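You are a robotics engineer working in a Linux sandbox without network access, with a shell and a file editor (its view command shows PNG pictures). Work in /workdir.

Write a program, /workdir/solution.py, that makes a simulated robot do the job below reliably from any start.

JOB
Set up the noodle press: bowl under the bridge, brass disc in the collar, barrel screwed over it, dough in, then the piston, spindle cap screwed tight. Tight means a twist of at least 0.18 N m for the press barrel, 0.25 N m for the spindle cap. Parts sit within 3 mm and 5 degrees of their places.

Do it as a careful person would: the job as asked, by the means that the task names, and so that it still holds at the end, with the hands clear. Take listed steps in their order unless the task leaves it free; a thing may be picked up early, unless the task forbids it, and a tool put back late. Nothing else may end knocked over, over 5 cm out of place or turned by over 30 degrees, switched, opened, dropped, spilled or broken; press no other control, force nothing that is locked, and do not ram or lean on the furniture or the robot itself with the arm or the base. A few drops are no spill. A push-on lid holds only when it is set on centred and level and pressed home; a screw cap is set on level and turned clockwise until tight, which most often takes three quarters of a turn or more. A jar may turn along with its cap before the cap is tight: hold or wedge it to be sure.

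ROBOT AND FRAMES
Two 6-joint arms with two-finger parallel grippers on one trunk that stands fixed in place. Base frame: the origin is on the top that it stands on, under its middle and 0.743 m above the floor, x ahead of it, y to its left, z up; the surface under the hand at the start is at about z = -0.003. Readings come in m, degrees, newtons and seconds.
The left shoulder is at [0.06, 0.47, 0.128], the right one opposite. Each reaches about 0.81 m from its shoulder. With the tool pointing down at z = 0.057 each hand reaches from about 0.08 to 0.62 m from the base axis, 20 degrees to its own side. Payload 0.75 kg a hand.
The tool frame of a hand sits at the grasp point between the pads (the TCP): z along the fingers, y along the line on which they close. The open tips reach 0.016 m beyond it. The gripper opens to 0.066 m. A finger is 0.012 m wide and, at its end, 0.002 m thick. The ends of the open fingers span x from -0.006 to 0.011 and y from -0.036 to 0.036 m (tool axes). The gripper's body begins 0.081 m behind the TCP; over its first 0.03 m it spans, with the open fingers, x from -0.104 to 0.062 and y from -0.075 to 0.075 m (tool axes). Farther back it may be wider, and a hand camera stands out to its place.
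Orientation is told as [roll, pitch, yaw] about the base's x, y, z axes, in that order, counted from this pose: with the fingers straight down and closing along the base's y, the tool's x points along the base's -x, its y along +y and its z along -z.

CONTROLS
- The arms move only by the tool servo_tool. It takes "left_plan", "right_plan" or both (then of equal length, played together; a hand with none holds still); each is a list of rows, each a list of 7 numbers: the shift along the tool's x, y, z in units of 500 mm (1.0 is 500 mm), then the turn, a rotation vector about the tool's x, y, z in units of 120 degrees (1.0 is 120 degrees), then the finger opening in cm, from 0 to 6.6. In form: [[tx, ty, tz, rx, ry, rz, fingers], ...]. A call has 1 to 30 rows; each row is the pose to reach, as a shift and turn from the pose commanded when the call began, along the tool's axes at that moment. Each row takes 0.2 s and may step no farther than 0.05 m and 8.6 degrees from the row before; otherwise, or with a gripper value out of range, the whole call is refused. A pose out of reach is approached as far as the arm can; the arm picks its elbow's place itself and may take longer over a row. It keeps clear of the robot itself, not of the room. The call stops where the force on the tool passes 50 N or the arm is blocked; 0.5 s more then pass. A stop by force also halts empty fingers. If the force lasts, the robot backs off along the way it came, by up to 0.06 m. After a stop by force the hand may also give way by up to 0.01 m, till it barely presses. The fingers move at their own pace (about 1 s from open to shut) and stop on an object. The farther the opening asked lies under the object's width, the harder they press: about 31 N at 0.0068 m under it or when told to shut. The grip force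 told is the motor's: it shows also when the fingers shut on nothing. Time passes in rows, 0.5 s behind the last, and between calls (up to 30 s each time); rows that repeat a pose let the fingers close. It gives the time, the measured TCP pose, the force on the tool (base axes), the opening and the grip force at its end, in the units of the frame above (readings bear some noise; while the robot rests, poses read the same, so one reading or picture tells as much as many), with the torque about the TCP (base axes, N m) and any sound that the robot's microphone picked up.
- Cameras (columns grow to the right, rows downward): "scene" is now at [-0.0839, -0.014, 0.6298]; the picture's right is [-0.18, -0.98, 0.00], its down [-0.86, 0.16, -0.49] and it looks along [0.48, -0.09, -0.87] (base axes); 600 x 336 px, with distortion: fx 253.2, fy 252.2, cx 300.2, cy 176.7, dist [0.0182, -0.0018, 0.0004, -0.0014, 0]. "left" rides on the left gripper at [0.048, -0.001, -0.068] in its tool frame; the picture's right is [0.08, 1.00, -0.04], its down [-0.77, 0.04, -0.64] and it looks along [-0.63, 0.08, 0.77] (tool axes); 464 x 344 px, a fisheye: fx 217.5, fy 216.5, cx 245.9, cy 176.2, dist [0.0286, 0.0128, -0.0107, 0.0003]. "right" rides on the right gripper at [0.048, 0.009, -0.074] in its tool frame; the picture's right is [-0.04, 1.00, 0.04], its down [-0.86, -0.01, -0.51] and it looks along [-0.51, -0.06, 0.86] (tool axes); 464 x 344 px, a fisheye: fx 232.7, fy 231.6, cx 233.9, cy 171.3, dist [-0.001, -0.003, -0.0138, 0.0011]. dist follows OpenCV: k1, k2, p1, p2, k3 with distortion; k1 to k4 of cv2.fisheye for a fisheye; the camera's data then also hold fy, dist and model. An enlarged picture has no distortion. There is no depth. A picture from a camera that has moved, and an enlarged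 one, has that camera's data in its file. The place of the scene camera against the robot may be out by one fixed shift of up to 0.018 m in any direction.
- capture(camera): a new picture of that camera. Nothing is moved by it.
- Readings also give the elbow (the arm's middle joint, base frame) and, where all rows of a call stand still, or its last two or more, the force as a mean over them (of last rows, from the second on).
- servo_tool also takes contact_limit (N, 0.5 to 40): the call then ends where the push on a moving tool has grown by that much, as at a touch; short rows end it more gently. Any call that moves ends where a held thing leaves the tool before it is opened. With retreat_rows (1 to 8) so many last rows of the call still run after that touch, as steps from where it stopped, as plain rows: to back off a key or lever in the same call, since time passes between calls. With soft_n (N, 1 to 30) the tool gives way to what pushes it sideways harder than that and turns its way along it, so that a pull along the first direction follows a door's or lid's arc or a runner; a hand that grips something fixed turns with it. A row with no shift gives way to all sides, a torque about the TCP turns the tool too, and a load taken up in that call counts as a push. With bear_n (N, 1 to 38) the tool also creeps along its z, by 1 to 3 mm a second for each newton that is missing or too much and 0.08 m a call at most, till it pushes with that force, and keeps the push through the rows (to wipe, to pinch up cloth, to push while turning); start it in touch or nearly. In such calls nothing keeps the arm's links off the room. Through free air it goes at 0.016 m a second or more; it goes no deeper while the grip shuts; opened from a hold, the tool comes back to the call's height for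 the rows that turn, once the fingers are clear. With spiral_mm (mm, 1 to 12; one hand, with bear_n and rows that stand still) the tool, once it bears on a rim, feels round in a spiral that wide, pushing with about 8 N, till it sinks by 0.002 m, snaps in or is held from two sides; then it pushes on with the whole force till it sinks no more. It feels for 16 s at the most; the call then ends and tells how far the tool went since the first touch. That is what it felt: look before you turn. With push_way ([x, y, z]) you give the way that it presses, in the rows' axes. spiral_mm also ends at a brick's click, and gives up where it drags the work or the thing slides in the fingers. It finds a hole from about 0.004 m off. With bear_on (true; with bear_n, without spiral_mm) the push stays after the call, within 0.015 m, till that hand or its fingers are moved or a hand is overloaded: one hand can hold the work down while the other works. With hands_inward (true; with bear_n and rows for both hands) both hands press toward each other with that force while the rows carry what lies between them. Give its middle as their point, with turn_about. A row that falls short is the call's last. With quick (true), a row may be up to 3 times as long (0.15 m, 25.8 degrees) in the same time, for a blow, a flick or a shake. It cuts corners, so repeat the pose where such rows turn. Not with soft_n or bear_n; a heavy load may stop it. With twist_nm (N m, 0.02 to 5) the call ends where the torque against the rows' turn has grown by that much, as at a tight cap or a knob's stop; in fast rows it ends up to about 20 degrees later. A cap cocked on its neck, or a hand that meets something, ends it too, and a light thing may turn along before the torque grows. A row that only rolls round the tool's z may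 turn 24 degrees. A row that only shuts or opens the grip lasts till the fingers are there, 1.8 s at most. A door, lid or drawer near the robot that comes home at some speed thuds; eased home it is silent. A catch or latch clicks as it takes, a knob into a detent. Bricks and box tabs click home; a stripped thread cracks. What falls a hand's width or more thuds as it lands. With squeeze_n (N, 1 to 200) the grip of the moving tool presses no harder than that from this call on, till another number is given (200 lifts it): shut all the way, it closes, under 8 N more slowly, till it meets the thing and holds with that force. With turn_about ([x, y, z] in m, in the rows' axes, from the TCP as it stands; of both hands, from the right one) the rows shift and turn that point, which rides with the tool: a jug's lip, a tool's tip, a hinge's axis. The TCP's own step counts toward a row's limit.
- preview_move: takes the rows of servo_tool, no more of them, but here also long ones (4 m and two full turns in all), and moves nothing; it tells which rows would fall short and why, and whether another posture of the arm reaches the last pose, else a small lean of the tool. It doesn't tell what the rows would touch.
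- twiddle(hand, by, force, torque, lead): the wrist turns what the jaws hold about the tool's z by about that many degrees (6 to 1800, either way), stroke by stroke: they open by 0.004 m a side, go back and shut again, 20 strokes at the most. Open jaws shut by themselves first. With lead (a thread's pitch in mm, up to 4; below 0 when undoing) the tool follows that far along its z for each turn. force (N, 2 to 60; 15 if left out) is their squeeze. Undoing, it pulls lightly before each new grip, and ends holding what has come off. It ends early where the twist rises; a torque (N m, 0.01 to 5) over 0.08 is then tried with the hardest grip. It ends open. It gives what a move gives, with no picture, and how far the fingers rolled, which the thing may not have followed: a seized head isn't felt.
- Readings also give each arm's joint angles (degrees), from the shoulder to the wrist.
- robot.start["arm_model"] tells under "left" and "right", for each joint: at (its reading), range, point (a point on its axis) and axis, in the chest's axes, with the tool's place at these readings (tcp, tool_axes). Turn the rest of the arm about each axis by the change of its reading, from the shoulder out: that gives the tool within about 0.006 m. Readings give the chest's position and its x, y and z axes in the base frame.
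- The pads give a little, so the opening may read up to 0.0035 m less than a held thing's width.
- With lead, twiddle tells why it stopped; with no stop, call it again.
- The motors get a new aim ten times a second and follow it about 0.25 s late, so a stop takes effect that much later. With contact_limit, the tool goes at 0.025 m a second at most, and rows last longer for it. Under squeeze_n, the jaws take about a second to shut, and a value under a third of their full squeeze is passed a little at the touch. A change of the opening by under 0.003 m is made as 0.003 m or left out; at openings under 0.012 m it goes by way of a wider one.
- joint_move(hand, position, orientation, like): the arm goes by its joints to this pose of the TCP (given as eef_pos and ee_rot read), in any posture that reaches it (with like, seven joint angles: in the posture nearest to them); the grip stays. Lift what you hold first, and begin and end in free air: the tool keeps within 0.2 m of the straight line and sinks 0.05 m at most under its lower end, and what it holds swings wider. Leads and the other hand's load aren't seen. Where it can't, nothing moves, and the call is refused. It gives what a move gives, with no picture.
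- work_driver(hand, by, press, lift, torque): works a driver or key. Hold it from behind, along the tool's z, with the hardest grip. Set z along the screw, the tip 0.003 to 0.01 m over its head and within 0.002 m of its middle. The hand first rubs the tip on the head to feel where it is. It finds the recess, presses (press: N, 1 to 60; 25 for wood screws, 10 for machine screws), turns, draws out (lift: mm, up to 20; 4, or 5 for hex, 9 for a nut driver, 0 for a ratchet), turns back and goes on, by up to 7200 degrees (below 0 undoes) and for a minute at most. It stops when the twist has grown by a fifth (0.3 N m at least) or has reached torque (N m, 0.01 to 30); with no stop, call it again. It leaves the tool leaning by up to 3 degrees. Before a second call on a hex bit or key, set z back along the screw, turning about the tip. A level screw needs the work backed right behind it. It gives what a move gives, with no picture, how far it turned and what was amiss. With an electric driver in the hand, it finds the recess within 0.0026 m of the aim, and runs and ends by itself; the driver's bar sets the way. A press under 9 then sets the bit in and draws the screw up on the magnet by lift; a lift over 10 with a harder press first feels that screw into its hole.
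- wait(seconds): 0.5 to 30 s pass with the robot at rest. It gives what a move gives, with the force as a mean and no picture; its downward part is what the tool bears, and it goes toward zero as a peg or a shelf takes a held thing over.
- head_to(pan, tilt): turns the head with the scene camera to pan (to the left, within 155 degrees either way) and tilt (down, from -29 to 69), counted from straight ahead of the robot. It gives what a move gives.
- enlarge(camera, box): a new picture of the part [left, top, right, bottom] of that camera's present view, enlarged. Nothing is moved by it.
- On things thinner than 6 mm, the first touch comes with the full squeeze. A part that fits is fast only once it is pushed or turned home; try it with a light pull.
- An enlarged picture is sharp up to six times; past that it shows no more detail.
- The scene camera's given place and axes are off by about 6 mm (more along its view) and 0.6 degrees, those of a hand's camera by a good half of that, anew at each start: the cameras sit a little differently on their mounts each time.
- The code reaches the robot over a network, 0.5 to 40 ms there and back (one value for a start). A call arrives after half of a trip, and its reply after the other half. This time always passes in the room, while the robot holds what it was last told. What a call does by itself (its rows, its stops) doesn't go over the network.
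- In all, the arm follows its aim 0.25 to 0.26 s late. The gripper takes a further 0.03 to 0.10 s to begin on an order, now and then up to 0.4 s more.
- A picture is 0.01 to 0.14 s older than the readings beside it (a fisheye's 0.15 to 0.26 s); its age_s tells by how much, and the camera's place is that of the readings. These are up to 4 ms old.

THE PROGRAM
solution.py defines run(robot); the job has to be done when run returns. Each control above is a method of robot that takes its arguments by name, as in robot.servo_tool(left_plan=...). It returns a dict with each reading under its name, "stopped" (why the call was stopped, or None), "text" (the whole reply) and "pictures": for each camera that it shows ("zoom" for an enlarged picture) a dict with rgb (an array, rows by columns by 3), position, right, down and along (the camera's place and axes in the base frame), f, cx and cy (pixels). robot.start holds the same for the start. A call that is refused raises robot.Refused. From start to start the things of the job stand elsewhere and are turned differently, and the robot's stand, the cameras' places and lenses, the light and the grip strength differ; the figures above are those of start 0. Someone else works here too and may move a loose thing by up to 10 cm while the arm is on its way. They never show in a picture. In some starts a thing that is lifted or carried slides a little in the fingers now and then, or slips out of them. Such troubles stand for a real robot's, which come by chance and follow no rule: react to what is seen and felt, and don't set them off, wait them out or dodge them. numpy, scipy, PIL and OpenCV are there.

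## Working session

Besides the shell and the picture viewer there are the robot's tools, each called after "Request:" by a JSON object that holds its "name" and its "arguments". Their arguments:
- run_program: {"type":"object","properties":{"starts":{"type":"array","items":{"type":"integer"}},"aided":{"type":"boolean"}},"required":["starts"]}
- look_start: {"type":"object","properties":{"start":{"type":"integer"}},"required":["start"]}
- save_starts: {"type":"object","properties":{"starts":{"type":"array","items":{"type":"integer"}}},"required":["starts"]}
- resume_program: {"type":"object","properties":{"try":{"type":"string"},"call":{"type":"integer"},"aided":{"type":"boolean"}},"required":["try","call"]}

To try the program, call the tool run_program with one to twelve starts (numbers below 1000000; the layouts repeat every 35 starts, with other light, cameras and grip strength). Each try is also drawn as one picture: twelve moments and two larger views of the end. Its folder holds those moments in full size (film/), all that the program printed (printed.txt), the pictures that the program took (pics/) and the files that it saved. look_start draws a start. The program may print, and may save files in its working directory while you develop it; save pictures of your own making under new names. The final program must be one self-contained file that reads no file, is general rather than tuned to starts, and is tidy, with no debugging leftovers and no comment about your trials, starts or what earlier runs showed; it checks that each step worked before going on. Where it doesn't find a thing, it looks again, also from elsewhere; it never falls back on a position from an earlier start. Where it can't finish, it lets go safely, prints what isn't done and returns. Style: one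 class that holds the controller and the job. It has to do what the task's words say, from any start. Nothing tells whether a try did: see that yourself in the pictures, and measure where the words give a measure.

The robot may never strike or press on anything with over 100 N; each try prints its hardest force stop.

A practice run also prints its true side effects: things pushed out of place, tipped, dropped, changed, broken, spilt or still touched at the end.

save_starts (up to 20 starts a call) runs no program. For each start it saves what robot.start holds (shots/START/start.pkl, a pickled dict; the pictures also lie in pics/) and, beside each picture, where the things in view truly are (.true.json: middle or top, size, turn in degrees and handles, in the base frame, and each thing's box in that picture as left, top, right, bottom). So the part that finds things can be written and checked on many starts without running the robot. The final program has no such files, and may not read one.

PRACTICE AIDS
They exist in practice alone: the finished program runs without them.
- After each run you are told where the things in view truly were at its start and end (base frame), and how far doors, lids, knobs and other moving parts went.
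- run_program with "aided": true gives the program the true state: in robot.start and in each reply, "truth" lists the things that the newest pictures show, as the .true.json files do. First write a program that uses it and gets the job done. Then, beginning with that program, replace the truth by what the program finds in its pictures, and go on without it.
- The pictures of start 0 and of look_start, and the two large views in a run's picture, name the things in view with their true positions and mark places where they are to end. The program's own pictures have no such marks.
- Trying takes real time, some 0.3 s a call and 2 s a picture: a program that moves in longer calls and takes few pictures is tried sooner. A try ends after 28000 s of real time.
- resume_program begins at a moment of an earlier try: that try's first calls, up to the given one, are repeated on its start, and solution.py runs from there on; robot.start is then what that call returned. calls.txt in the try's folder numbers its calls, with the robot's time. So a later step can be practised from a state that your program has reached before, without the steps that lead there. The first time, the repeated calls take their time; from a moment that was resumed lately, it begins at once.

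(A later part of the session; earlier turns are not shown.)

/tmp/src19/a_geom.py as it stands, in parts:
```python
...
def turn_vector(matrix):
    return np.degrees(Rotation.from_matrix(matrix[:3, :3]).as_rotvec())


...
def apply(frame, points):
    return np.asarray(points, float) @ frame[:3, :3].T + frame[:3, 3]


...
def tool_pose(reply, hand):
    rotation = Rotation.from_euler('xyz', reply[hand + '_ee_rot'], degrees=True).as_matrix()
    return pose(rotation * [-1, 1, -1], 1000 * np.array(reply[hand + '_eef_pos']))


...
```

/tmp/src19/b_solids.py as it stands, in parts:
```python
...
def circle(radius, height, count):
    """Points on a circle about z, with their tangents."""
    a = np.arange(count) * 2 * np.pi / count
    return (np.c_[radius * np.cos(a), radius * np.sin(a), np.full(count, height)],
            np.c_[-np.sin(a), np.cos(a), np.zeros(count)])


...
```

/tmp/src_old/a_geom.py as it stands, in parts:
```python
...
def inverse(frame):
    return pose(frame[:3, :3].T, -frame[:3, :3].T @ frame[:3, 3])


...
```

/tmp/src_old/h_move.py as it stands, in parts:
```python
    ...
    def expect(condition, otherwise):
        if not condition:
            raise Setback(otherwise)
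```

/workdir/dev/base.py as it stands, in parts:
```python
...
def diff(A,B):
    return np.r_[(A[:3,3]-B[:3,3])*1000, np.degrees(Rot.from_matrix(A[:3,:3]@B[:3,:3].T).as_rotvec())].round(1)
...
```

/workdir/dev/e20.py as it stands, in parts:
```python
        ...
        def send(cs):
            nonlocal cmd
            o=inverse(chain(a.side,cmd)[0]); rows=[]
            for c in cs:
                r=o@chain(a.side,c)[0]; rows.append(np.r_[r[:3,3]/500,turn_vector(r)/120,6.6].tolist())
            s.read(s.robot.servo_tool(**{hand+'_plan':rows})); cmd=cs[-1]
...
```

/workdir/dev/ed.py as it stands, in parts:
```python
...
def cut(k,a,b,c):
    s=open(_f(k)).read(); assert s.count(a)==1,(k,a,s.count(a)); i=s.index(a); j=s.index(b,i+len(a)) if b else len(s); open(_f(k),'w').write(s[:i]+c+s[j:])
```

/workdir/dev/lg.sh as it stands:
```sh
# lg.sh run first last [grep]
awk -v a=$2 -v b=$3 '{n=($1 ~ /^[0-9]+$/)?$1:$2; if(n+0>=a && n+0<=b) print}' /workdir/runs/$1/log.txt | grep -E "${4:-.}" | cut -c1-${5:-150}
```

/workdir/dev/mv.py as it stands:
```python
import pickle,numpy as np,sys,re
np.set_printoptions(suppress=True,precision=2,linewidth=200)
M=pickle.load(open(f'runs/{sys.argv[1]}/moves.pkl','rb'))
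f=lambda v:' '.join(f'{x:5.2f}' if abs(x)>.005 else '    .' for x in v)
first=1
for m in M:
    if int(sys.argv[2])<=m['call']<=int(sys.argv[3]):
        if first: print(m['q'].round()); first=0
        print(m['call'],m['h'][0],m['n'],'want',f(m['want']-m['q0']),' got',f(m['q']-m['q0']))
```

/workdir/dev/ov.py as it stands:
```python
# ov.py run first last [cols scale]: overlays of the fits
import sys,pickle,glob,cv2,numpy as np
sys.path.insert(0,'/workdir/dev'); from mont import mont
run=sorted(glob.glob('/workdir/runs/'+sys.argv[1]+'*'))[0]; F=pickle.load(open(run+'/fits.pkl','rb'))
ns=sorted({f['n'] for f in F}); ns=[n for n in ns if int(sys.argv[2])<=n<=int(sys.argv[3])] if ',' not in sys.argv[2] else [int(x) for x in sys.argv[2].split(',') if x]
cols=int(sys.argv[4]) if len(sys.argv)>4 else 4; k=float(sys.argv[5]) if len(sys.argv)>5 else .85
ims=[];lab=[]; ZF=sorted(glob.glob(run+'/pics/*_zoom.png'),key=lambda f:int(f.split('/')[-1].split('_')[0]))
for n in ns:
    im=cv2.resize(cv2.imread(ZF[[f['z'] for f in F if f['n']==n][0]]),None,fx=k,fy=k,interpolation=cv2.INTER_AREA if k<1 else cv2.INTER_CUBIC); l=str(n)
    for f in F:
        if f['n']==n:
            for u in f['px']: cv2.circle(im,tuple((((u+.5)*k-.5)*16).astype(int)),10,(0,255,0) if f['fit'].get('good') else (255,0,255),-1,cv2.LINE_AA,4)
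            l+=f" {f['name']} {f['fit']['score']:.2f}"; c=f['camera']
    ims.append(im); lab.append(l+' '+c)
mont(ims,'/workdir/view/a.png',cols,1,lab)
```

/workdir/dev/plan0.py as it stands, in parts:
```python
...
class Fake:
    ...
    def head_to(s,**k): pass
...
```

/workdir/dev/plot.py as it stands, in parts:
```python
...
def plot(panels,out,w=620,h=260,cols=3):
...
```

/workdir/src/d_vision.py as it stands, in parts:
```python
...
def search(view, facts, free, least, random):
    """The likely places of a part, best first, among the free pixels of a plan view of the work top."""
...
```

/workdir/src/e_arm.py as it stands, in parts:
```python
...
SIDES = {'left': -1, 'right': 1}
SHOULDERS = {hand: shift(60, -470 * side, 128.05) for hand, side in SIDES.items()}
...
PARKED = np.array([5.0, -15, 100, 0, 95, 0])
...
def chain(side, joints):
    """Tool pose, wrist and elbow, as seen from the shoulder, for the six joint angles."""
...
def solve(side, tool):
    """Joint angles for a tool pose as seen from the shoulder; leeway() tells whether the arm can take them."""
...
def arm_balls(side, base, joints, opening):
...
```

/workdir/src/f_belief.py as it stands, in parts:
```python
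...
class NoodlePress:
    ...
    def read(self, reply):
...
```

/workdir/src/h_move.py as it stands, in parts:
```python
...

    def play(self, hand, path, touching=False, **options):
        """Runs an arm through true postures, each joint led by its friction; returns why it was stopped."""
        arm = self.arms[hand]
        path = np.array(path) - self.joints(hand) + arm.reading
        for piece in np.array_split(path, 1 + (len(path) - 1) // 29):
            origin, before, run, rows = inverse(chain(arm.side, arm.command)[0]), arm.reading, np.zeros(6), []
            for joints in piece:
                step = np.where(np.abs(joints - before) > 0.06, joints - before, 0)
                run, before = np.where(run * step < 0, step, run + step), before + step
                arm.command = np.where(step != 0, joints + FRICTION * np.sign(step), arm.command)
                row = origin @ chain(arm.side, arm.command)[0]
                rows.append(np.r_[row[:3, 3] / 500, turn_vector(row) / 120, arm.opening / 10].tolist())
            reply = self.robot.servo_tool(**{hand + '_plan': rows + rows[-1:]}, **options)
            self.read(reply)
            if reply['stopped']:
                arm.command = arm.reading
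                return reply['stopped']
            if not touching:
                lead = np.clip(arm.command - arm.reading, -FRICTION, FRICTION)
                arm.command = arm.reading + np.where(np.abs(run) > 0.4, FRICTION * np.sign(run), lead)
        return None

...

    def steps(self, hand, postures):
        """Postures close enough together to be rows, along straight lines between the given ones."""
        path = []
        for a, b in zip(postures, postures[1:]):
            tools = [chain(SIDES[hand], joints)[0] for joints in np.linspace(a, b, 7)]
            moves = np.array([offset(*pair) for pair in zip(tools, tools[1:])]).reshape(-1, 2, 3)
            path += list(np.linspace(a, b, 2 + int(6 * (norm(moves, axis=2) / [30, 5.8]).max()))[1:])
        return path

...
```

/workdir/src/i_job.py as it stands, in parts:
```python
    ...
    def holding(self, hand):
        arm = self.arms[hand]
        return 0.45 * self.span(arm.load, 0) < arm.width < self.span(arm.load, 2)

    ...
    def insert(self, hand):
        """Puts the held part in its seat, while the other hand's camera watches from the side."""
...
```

```bash
cd /workdir && cut -c1-60 runs/024_start6/printed.txt | head -5; sh dev/lg.sh 023_start1 404 419 2>&1 | cut -c1-190 | head -40; python3 dev/ov.py 023_start1 409,411, 0 2 0.8 >/dev/null 2>&1; python3 dev/mv.py 023_start1 408 414
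```

```text
[2.3, 76.8, 161.5] [248.  191.  172.9] 0.03 [-0.  1.  2.] 0.
[2.3, 76.8, 41.8] [248.2 191.4 172.1] 0.03 [0. 0. 3.] 0.0506
[2.5, 76.4, -78.2] [248.1 191.  171.1] -0.02 [ 2. -3.  7.] 0
[2.5, 76.4, -83.4] [248.1 191.  171. ] 0.03 [ 3. -3.  7.] 0.
[2.5, 76.4, -88.4] [248.1 191.1 171. ] 0.01 [ 2. -2.  6.] 0.
 404 look scene stand sc 0.85 sh 0.30 odd 0 [-0.2 -0.1 1.4 0.1 0.2 -0.] err [1. 4.8 3.5] tilt 1.0/0
 405 look scene cap sc 0.72 sh 1.00 odd 0 [0.3 -0. -0.7 -0.1 -0.1 -0.] err [0.9 3.8 3.5] tilt 110.7/110
 406 look scene steel disc sc 0.55 sh 1.00 odd 0 [-0.4 -0.4 2.1 0. 0.1 -0.1] err [2.2 5. 2.1] tilt 0.4/0
 408 move left n34 t691.3 [-213. -130. -193.] miss [3.9 -0.1 1.5 -0. -1.1 0.2] F [1. -1. 3.] Mz 0.1 w 65.7 
 409 look left cap sc 0.69 sh 1.00 odd 1 [0.4 1. 0.8 0.5 -0.3 -0.2] err [1.1 3.9 2.3] tilt 111.2/110
 410 move left n2 t692.7 [14. 5. -16.] miss [-1.7 1.2 0.8 0.2 0. -0.1] F [-2. -0. 3.] Mz 0.07 w 22.9 
 411 look left cap sc 0.61 sh 0.83 odd 0 [0.2 0.2 -0.4 0.2 0. -0.] err [1. 3.8 2.2] tilt 111.4/110
 412 move left n7 t695.1 [10. 1. -6.] miss [0.6 -0.7 0.1 -0.5 0. -0.] F [-1. -2. 2.] Mz 0.13 w 22.9 
 412 settled in 1 [0.5 -0.8 0.2 -0.5 0.1 -0.]
TEXT 413 ["left hand out of reach, approached as far as the arm can: row 1 (row 1: the arm would meet the robot's body; short by 0.004 m and 0.0 degre
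 413 move left n6 t695.8 [17. 6. -12.] miss [-16.9 -5.5 12.5 -0.3 0.2 -0.1] F [-0. -1. 3.] Mz 0.11 w 22.9 
 414 grip left 0.0 -> 0.0 25.7
== 414 t697.1 SETBACK the cap is not in the hand ['pick', 'expect']
 415 grip left 0.0 -> 0.0 25.9
 416 grip left 16.7 -> 17.0 0.0
 417 move left n5 t701.3 [-35. -10. 26.] miss [0.9 -1.6 1.5 -0.3 -0.1 0.5] F [1. 0. -6.] Mz -0.09 w 17.0 
 419 move left n33 t709.4 [223. 135. 189.] miss [0. -0.7 0.7 -0.4 0.1 -0.2] F [2. -0. -4.] Mz -0.02 w 65.7 
== 419 t709.4 real1157 cpu90 top8.9 size0.967 checkpoint cap
[114.   2. 144. -36.  82. -44.]
408 l 34 want 111.54 17.33 42.59 -40.01 -15.52 -45.27  got 111.06 17.62 42.66 -40.87 -15.03 -44.73
410 l 2 want -2.83  1.82  2.68 -2.52 -5.00  1.43  got -2.32  1.62  2.73 -2.07 -4.68  1.33
412 l 7 want -2.05  1.12  1.02 -2.16 -2.15  1.00  got -2.18  0.88  1.11 -2.41 -2.36  1.22
413 l 6 want -3.75  2.26  2.17 -3.91 -3.96  1.80  got     .     .     .     .     .     .
```

View /workdir/view/a.png

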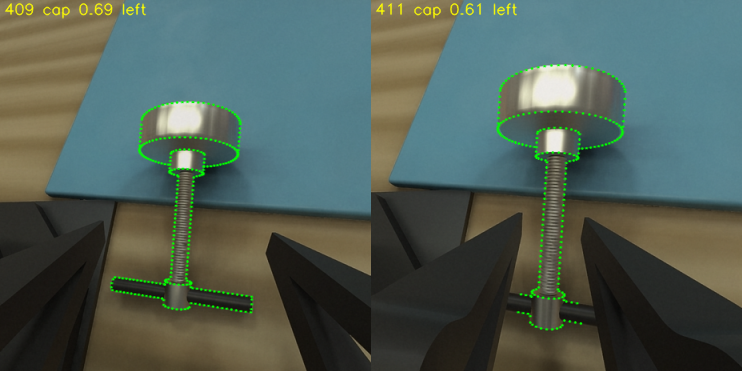

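```bash
cd /workdir && cat src/a_geom.py src/b_solids.py src/e_arm.py > solution.py && cat >> solution.py <<'E'
import pickle
def run(robot):
    rng=np.random.default_rng(1); out=[]
    r=robot.start
    for hand,side in SIDES.items():
        q=solve(side,inverse(SHOULDERS[hand])@tool_pose(r,hand)); o=inverse(chain(side,q)[0])
        rows=[np.r_[(o@chain(side,j)[0])[:3,3]/500,turn_vector(o@chain(side,j)[0])/120,6.6].tolist() for j in np.linspace(q,PARKED,26)[1:]]
        r=robot.servo_tool(**{hand+'_plan':rows})
    robot.head_to(pan=0,tilt=62)
    for k in range(360):
        hand='left' if k%2 else 'right'; side=SIDES[hand]
        while True:
            if k<240:
                g=rng.uniform([-30,-60,110,-120,30,-160],[130,40,171,120,121,160]); T=SHOULDERS[hand]@chain(side,g)[0]
                ok=norm(T[:2,3]-SHOULDERS[hand][:2,3])<170 and -10<T[2,3]<250
            else:
                g=rng.uniform([60,-40,30,-120,15,-160],[120,66,171,120,121,160]); T=SHOULDERS[hand]@chain(side,g)[0]
                ok=norm(T[:2,3])<130 and -10<T[2,3]<300
            if ok: break
        o=inverse(chain(side,PARKED)[0]); path=np.vstack([np.linspace(PARKED,(PARKED+g)/2,6)[1:-1],np.linspace((PARKED+g)/2,g,26)])
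        rows=[np.r_[(o@chain(side,j)[0])[:3,3]/500,turn_vector(o@chain(side,j)[0])/120,6.6].tolist() for j in path]
        try: t=robot.preview_move(**{hand+'_plan':rows}); t={a:b for a,b in t.items() if a!='pictures'}
        except robot.Refused as e: t={'text':'REFUSED '+str(e)}
        out.append((hand,path,t))
    pickle.dump(out,open('prev.pkl','wb'))
    for o in out[:2]: print(str(o[2])[:600])
E
```

```text
(no output)
```

Request:
{"name": "run_program", "arguments": {"starts": [1], "aided": true}}

```text
start 1: the program ran to its end; ended at 18 s after 363 calls; force stops 0; side effects: none; picture: runs/025_start1/film.png
truly, at the start (base frame, m): noodle press stand middle [0.252, 0.051, 0.05], turned 90.0 degrees; blue-rimmed bowl middle [0.144, -0.114, 0.027], turned -72.0 degrees; press bridge middle [0.382, -0.127, 0.015], turned -159.0 degrees; brass noodle disc middle [0.474, 0.186, 0.013], turned -21.0 degrees; rice dough roll middle [0.453, 0.009, 0.027], turned 37.0 degrees; green piston middle [0.155, 0.186, 0.017], turned 126.0 degrees; press barrel middle [0.288, 0.449, 0.022], turned -86.0 degrees; spindle cap middle [0.141, 0.312, 0.02], turned -92.0 degrees; blue board middle [0.304, 0.063, 0.001], turned 84.0 degrees; slotted steel disc middle [0.412, 0.135, 0.013], turned 84.0 degrees
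truly, at the end (base frame, m): noodle press stand middle [0.252, 0.051, 0.05], turned 90.0 degrees; blue-rimmed bowl middle [0.144, -0.114, 0.027], turned -72.0 degrees; press bridge middle [0.382, -0.127, 0.015], turned -159.0 degrees; brass noodle disc middle [0.474, 0.186, 0.013], turned -21.0 degrees; rice dough roll middle [0.453, 0.009, 0.027], turned 37.0 degrees; green piston middle [0.155, 0.186, 0.017], turned 126.0 degrees; press barrel middle [0.288, 0.449, 0.022], turned -86.0 degrees; spindle cap middle [0.141, 0.312, 0.02], turned -92.0 degrees; slotted steel disc middle [0.412, 0.135, 0.013], turned 84.0 degrees; red gift box left inner wall middle [0.431, 0.779, -0.002], turned to -0.0 degrees (shut 90.0, open 0.0)
truly, parts that move: red gift box left inner wall turns from 90 (shut) to 0 (open) degrees: -0 at the start, -0 to -0 on the way, -0 at the end
{'stopped': None, 'text': "right hand would fall short: row 19, 20, 21, 22, 23, 24, 25, 26, 27, 28, 29, 30 (row 19: the arm would meet the robot's body; short by 0.009 m and 1.0 degrees; no clear posture reaches the last pose from here)", 'right hand would fall short': "row 19, 20, 21, 22, 23, 24, 25, 26, 27, 28, 29, 30 (row 19: the arm would meet the robot's body; short by 0.009 m and 1.0 degrees; no clear posture reaches the last pose from here)", 'truth': [{'name': 'noodle press stand', 'centre': [0.252, 0.051, 0.05], 'size': [0.178, 0.116, 0.088], 'yaw': 90.0, 'tilt': 0, 'foot_top_z': [0.0
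{'stopped': None, 'text': 'every row is in reach', 'every row is in reach': '', 'truth': [{'name': 'noodle press stand', 'centre': [0.252, 0.051, 0.05], 'size': [0.178, 0.116, 0.088], 'yaw': 90.0, 'tilt': 0, 'foot_top_z': [0.006, 0.094]}, {'name': 'blue-rimmed bowl', 'centre': [0.144, -0.114, 0.027], 'size': [0.103, 0.1, 0.042], 'yaw': -72.0, 'tilt': 0, 'foot_top_z': [0.006, 0.048]}, {'name': 'press bridge', 'centre': [0.382, -0.127, 0.015], 'size': [0.165, 0.054, 0.017], 'yaw': -159.0, 'tilt': 0, 'foot_top_z': [0.006, 0.023]}, {'name': 'brass noodle disc', 'centre': [0.474, 0.186, 0.013], 'si
```

```bash
cd /workdir && cat > dev/selfc.py <<'E'
import pickle,re,collections,glob
exec(''.join(open(f'/workdir/src/{f}.py').read() for f in('a_geom','b_solids','e_arm')))
np.set_printoptions(suppress=True,precision=0,linewidth=200)
out=pickle.load(open(glob.glob('runs/025_start1/**/prev.pkl',recursive=True)[0],'rb'))
cnt=collections.Counter(); good=[]; bad=[]
for hand,path,t in out:
    m=re.search(r'\(row (\d+): ([^;]*);',t['text'])
    if not m: cnt[t['text'][:40]]+=1
    else: cnt[m[2]]+=1
    if 'REFUSED' in t['text']: continue
    n=int(m[1])-1 if m else 30
    good+=[(hand,q) for q in path[:n]]
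    if m and 'body' in m[2]: bad.append((hand,path[n],path[n-1]))
def gaps(hand,q):
    b=arm_balls(SIDES[hand],SHOULDERS[hand],q,66); d=cdist(b[:,:3],TRUNK[:,:3])-TRUNK[:,3]-b[:,3:]
    i,j=np.unravel_index(d.argmin(),d.shape); return d.min(),i,j
if __name__=='__main__':
    print(cnt,len(good),len(bad))
    g=np.array([gaps(*x)[0] for x in good]); print(np.percentile(g,[0,0.2,1,3,10]))
    B=np.array([gaps(h,q) for h,q,_ in bad]); print(np.percentile(B[:,0],[0,10,25,50,75,90,100]))
    for k in np.argsort(-B[:,0])[:90:4]:
        h,q,_=bad[k]; T,w,e=chain(SIDES[h],q); print(h[0],q,B[k],apply(SHOULDERS[h],T[:3,3]),apply(SHOULDERS[h],w))
E
python3 dev/selfc.py
```

```text
Counter({"the arm would meet the robot's body": 226, 'every row is in reach': 118, 'joint 6 at its end (1 is at the shoulder)': 14, 'joint 5 at its end (1 is at the shoulder)': 1, "the arm can't take that pose from this posture": 1}) 8101 226
[-72. -46. -25.  -6.  20.]
[-64. -39. -18.   8.  36.  47.  59.]
r [  77.   29.  140.   41.   79. -144.] [ 59. 111.  17.] [ -40. -328.    2.] [ 115. -222.   68.]
l [ 17.  20. 143. -38.  80. -12.] [ 52. 104.  21.] [202. 554.  22.] [298. 398. 102.]
l [ 41.  12. 134.  -7.  80. -57.] [51. 47. 20.] [188. 393.  24.] [279. 281. 162.]
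r [ 73.  -2. 142. -22.  78. -27.] [50. 27. 18.] [ 168. -367.   51.] [ 130. -238.  199.]
r [ 35. -10. 147.  12.  64.  27.] [ 48. 104.  19.] [ 156. -355.   31.] [ 234. -346.  215.]
r [  8.   4. 139.  12.  84. -51.] [47.  3. 18.] [ 173. -411.   49.] [ 320. -432.  183.]
l [ 18. -10. 141.   1.  78.  31.] [46. 11. 21.] [187. 424.  62.] [282. 397. 235.]
r [ 66.  11. 141. -23.  82.  92.] [45. 71. 18.] [ 176. -400.   36.] [ 165. -234.  147.]
r [ 65. -12. 143. -25.  83. -31.] [44. 35. 19.] [ 188. -394.   88.] [ 154. -269.  239.]
l [  1.  12. 143.  36. 103. -51.] [ 43. 116.  22.] [142. 355. 112.] [307. 465. 136.]
r [ 41.  10. 132.  -5.  95.  46.] [42. 47. 18.] [ 166. -400.   68.] [ 284. -278.  173.]
r [ 14.   1. 138. -12.  83. -37.] [40.  3. 18.] [ 198. -478.   56.] [ 313. -405.  202.]
r [ 12.   0. 145.  24.  78. -27.] [ 40. 116.  19.] [ 153. -370.   45.] [ 289. -421.  182.]
r [  74.  -27.  146.  -33.  110. -109.] [ 39. 117.  19.] [ 168. -459.  171.] [ 111. -298.  275.]
l [ 82. -14. 146. -18.  70. -79.] [36. 88. 22.] [135. 343.  52.] [ 89. 264. 230.]
l [ 53.  -4. 137. -16. 102.  56.] [35.  3. 22.] [162. 424. 119.] [217. 265. 228.]
l [ 17. -17. 150. -12.  59. -71.] [ 34. 104.  22.] [218. 457.  37.] [241. 413. 231.]
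l [ 61.   2. 136.  20. 101. -13.] [33.  3. 21.] [ 53. 343. 108.] [191. 233. 200.]
l [ 37. -13. 160. -54.  52.  74.] [ 30. 116.  21.] [248. 487.  26.] [182. 378. 180.]
l [105.  -7. 138.  19.  99. -89.] [28. 51. 22.] [-29. 388. 117.] [ -3. 230. 237.]
l [ 68.   3. 136.  -7.  91. 105.] [25.  3. 21.] [128. 369.  71.] [164. 219. 198.]
l [ 33.  10. 146. -35. 110. -48.] [23. 76. 22.] [172. 527. 138.] [254. 345. 138.]
l [111. -27. 158.  38.  52.  49.] [ 23. 103.  22.] [-87. 356.  52.] [  8. 334. 227.]
```

```bash
cd /workdir && cat > /tmp/s2.py <<'E'
import sys; sys.path.insert(0,'dev')
from selfc import *
from scipy.optimize import minimize
import matplotlib; matplotlib.use('Agg'); import matplotlib.pyplot as plt
f,ax=plt.subplots(2,3,figsize=(13,8))
for r,h in enumerate(SIDES):
  for c,d in enumerate((0,60,120)):
    P=np.array([apply(SHOULDERS[h]@chain(SIDES[h],q)[0],[0,0,-d]) for hh,q in good if hh==h]); P=P[P[:,2]<200]
    ax[r,c].plot(P[:,0],-SIDES[h]*P[:,1],'.',ms=2,color='0.6')
    P=np.array([apply(SHOULDERS[h]@chain(SIDES[h],q)[0],[0,0,-d]) for hh,q,_ in bad if hh==h])
    s=ax[r,c].scatter(P[:,0],-SIDES[h]*P[:,1],c=P[:,2],s=14,cmap='jet',vmin=0,vmax=250); ax[r,c].set_aspect(1); ax[r,c].set_title(f'{h} {d}'); ax[r,c].plot(60,470,'k+')
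plt.colorbar(s); plt.tight_layout(); plt.savefig('view/a.png',dpi=80)
E
python3 /tmp/s2.py 2>&1 | tail -1
```

```text
ModuleNotFoundError: No module named 'matplotlib'
```

View /workdir/view/a.png

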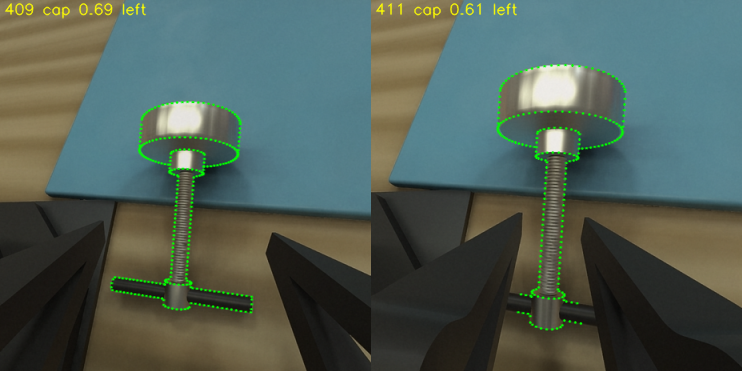

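```bash
cd /workdir && cat > /tmp/s2.py <<'E'
import sys; sys.path.insert(0,'dev')
from selfc import *
ims=[]
for d in (0,60,120):
    im=np.full((850,520,3),255,np.uint8); px=lambda h,p:(int(p[0]+160),int(-SIDES[h]*p[1]+180))
    for h,q in good:
        p=apply(SHOULDERS[h]@chain(SIDES[h],q)[0],[0,0,-d])
        if p[2]<200: cv2.circle(im,px(h,p),1,(170,170,170),-1)
    for h,q,_ in bad:
        p=apply(SHOULDERS[h]@chain(SIDES[h],q)[0],[0,0,-d]); cv2.circle(im,px(h,p),4,cv2.applyColorMap(np.uint8([[np.clip(p[2],0,255)]]),cv2.COLORMAP_JET)[0,0].tolist(),-1)
    for c in((220,650),(160,180)): cv2.circle(im,c,100,(0,0,0)); cv2.circle(im,c,2,(0,0,0))
    ims.append(im)
cv2.imwrite('view/a.png',cv2.resize(np.hstack(ims),None,fx=.7,fy=.7,interpolation=cv2.INTER_AREA))
E
python3 /tmp/s2.py 2>&1 | tail -1
```

```text
(no output)
```

View /workdir/view/a.png

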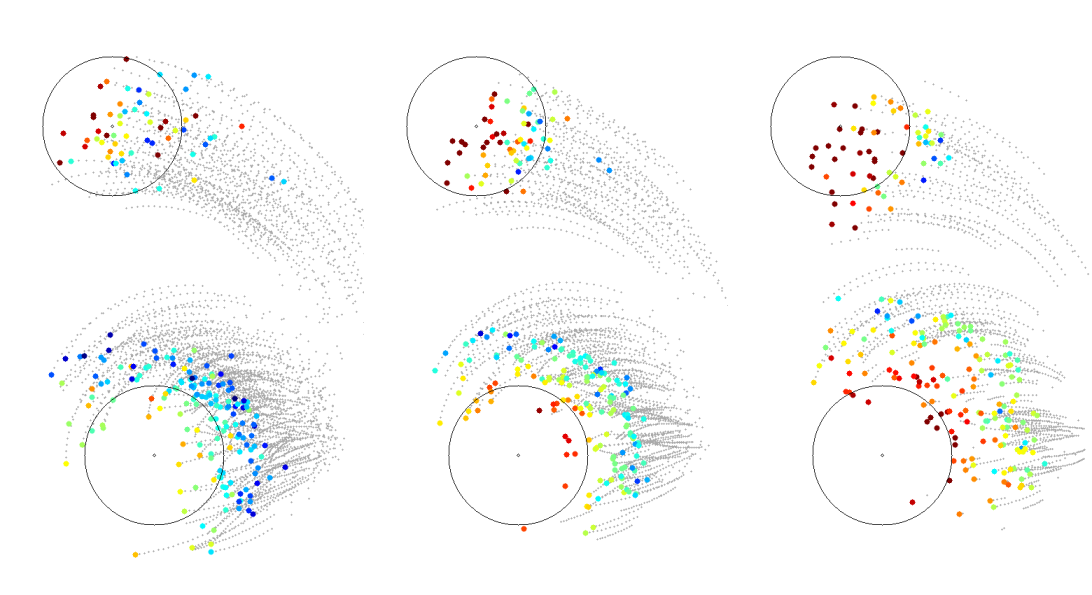

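```bash
cd /workdir && cat > /tmp/s3.py <<'E'
import sys; sys.path.insert(0,'dev')
from selfc import *
from scipy.optimize import minimize
np.set_printoptions(precision=1)
def B(h,q,op=66):
    b=arm_balls(SIDES[h],SHOULDERS[h],q,op)[:-3]; b[:,1]*=-SIDES[h]; return b
near=lambda h,q: norm(chain(SIDES[h],q)[0][:2,3])<260
for op in (66,):
  G=np.array([B(h,q,op) for h,q in good if near(h,q)]); D=np.array([B(h,q,op) for h,q,_ in bad if near(h,q)]); L=np.array([B(h,p,op) for h,q,p in bad if near(h,q)])
  def gap(A,p):
    e=np.stack([np.abs(A[...,0]-60)-p[0],np.abs(A[...,1]-470)-p[1],A[...,2]-p[2]],-1)
    d1=norm(e.clip(0),axis=-1)+e.max(-1).clip(max=0)-p[3]
    d2=norm(np.stack([A[...,0]-60,A[...,1]-470,(A[...,2]-p[4]).clip(0)],-1),axis=-1)-p[5]
    return (np.minimum(d1,d2)-A[...,3]).min(1)
  f=lambda p: np.logaddexp(0,gap(D,p)/2).sum()+np.logaddexp(0,-gap(L,p)/2).sum()
  for p0 in([100,100,20,15,128,70],[70,70,60,20,128,70]):
    r=minimize(f,p0,method='Powell'); p=r.x; print(op,r.fun,p,np.percentile(gap(D,p),[0,10,50,90,97,100]),np.percentile(gap(L,p),[0,3,10,50,90,100]),np.percentile(gap(G,p),[0,.3,1,3]))
  print(gap(np.array([B('left',np.array([112,4,145,-38,80,-43.]),23)]),p))
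M=np.array([gaps(h,q)[0] for h,q,_ in bad if not near(h,q)]); print(np.sort(M)[-8:])
for h,q,_ in bad:
    if not near(h,q) and gaps(h,q)[0]>10: print(h,q,gaps(h,q),apply(SHOULDERS[h],chain(SIDES[h],q)[0][:3,3]))
E
python3 /tmp/s3.py
```

```text
66 475.06387673241716 [102.9  96.7  87.4  -2.2 177.9  40.7] [-29.1 -16.1  -2.5   8.4  11.5  32. ] [-23.1 -15.  -10.7   2.8  14.6  37.3] [-23.1 -13.6  -9.2  -2.4]
66 488.1958426769415 [ 85.   78.3  71.5  16.7 165.   43.7] [-29.1 -17.2  -2.7   8.3  13.   34.7] [-20.5 -14.9 -11.4   3.2  14.2  39.8] [-20.5 -12.9  -8.3  -1.5]
[28.4]
[-11.2  -9.7  -7.8  -7.3  -4.8  -4.5   4.6  24. ]
left [104.9 -14.2 125.7 -86.4  35.5 -20.4] (np.float64(23.95425295476766), np.int64(32), np.int64(7)) [ 65.4  41.8 257.3]
```

```bash
cd /workdir && cat > /tmp/s4.py <<'E'
import sys; sys.path.insert(0,'dev')
from selfc import *
from scipy.optimize import minimize,differential_evolution as de
np.set_printoptions(precision=1)
def T(h,q): t=SHOULDERS[h]@chain(SIDES[h],q)[0]; t[1]*=-SIDES[h]; return t
near=lambda h,q: norm(chain(SIDES[h],q)[0][:2,3])<260
G=np.array([T(h,q) for h,q in good if near(h,q)]); D=np.array([T(h,q) for h,q,_ in bad if near(h,q)]); L=np.array([T(h,p) for h,q,p in bad if near(h,q)])
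def gap(A,p):
    pts=np.array([[0,0,16,1],[0,0,-20,1],[0,0,-55,1],[0,0,-90,1],[0,0,-130,1],[0,40,0,1],[0,-40,0,1],[50,0,-80,1],[-70,0,-115,1],[0,50,-90,1],[0,-50,-90,1]]).T
    P=(A@pts).transpose(0,2,1)
    e=np.stack([np.abs(P[...,0]-60)-p[0],np.abs(P[...,1]-470)-p[1],P[...,2]-p[2]],-1)
    d1=norm(e.clip(0),axis=-1)+e.max(-1).clip(max=0)
    d2=norm(np.stack([P[...,0]-60,P[...,1]-470,(P[...,2]-p[3]).clip(0)],-1),axis=-1)-p[4]
    return (np.minimum(d1,d2)-p[5:]).min(1)
f=lambda p: np.logaddexp(0,gap(D,p)/1.5).clip(0,8).sum()+np.logaddexp(0,-gap(L,p)/1.5).clip(0,8).sum()
r=de(f,[(50,120),(50,120),(0,100),(100,220),(10,70)]+[(0,90)]*11,seed=1,maxiter=300,popsize=10,tol=1e-4); p=r.x; print(r.fun,p,np.percentile(gap(D,p),[0,10,50,90,97,100]),np.percentile(gap(L,p),[0,3,10,50,90,100]),np.percentile(gap(G,p),[0,.3,1,3]))
print(gap(np.array([T('left',np.array([112,4,145,-38,80,-43.]))]),p))
E
python3 /tmp/s4.py
```

```text
509.04207593184884 [ 65.8  58.1  55.9 143.7  10.   34.1  37.9  53.3  80.1   2.   50.7  47.1  65.9  70.7  77.5  61.4] [-26.  -12.6  -1.8  10.9  17.   34.2] [-22.9 -12.8  -7.4   3.1  17.1  39.7] [-22.9 -10.7  -4.6   1.1]
[15.4]
```

```bash
cd /workdir && python3 - <<'E'
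import sys; sys.path.insert(0,'/workdir/dev'); from ed import *
cut('h','    def play(self','    def steps(self','''    def send(self, hand, commands, **options):
        """Asks the joints of an arm for these angles, one row each."""
        arm = self.arms[hand]
        for piece in np.array_split(commands, 1 + (len(commands) - 1) // 29):
            moves = [inverse(chain(arm.side, arm.command)[0]) @ chain(arm.side, joints)[0] for joints in piece]
            rows = [np.r_[move[:3, 3] / 500, turn_vector(move) / 120, arm.opening / 10].tolist() for move in moves]
            reply = self.robot.servo_tool(**{hand + '_plan': rows + rows[-1:]}, **options)
            self.read(reply)
            arm.command = piece[-1]
            if reply['stopped'] or 'out of reach' in reply['text']:
                for halted in self.arms.values() if reply['stopped'] else [arm]:
                    halted.command = halted.reading
                raise RuntimeError(reply['stopped'] or 'a pose is out of reach')

    def lead(self, hand, path):
        """The commands that run an arm through true postures: each joint is led by its friction."""
        arm = self.arms[hand]
        commands, before = [arm.command], arm.reading
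        for joints in np.array(path) - self.joints(hand) + arm.reading:
            step = np.where(np.abs(joints - before) > 0.06, joints - before, 0)
            commands.append(np.where(step != 0, joints + FRICTION * np.sign(step), commands[-1]))
            before = before + step
        return np.array(commands[1:])

    def move(self, hand, path, touching=False):
        """Runs an arm through true postures. In free air, its readings then tell anew where its command stands."""
        arm, run = self.arms[hand], np.zeros(6)
        for step in np.diff([self.joints(hand), *path], axis=0):
            run = np.where((run * step < 0) & (np.abs(step) > 0.06), step, run + step)
        self.send(hand, self.lead(hand, path))
        if not touching:
            lead = np.clip(arm.command - arm.reading, -FRICTION, FRICTION)
            arm.command = arm.reading + np.where(np.abs(run) > 0.4, FRICTION * np.sign(run), lead)
        self.expect(not arm.load or self.holding(hand), f'the {arm.load} has slipped out')

''')
E
sed -n '/def grip/,/def park/p' src/h_move.py; cat dev/ed.py; cat dev/plan0.py
```

```text
    def grip(self, hand, opening, **options):
        self.arms[hand].opening = float(np.clip(opening, 0, 66))
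        rows = [[0, 0, 0, 0, 0, 0, self.arms[hand].opening / 10]] * 3
        self.read(self.robot.servo_tool(**{hand + '_plan': rows}, **options))

    def park(self, hand):
# tiny edit helper: sub(file, old, new) ; cut(file, start, end, new) replaces from start up to (not including) end
import glob
def _f(k): return glob.glob(f'/workdir/src/{k}_*.py')[0] if len(k)==1 else k
def sub(k,a,b,n=1):
    s=open(_f(k)).read(); assert s.count(a)==n,(k,a,s.count(a)); open(_f(k),'w').write(s.replace(a,b))
def cut(k,a,b,c):
    s=open(_f(k)).read(); assert s.count(a)==1,(k,a,s.count(a)); i=s.index(a); j=s.index(b,i+len(a)) if b else len(s); open(_f(k),'w').write(s[:i]+c+s[j:])
# offline: routes for all layouts from the truth
import sys,glob,pickle,json
exec(''.join(open(f).read() for f in sorted(glob.glob('/workdir/src/*.py')))+open('dev/tail.py').read())
class Fake:
    Refused=KeyError
    def __init__(s,d): s.start=d
    def head_to(s,**k): pass
    def capture(s,**k): return s.start
def world(n):
    d=pickle.load(open(f'shots/{n}/start.pkl','rb')); T={TRUE.get(t['name'],t['name']):t for t in json.load(open(f'shots/{n}/pics/000_scene.true.json'))['things']}
    s=NoodlePress(Fake(d)); s.state[0]=(T['bridge']['size'][0]/.170-1)*100
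    for k,t in T.items():
        if k in PARTS: s.add(k,[1]*6,tpose(t))
    b=T['blue board']; s.state[1]=b['foot_top_z'][1]*1000-BOARD
    s.board.sides=ConvexHull(apply(pose(turn(b['yaw']*Z),np.array(b['centre'])*1000),grid((-500,500),(-500,500),[0])*b['size'])[:,:2]).equations
    for a in s.arms.values(): a.reading=PARKED
    return s
def scr(s,name):
    if not PARTS[name].twist: return ''
    try: h,g,b=s.plan_screwing(name)
    except RuntimeError: return '(NONE)'
    return f'({h[0]}{len(g)},{180-angle(g[0][:3,2],Z):.0f},{(180-angle(b[:3,2],Z))*np.sign(b[2,0]):.0f})'
if __name__=='__main__':
  for n in [n for n in list(range(35))+[39] if n not in(4,26)][int(sys.argv[1])::2]:
    s=world(n); o=str(n); t0=time.time()
    for name in ORDER:
        if len(sys.argv)>2: s.add(name,[1]*6,s.seat(name)); o+=scr(s,name); continue
        c,h,spot=s.route(name); o+=f' {name[:3]} {c:.1f}'+(f'{h.hand[0]}{180-angle(h.grip[:3,2],Z):.0f}' if h else '')+('' if spot is None else '*')
        s.add(name,[1]*6,s.seat(name))
        o+=scr(s,name)
    print(o,f'{time.time()-t0:.0f}s')
```

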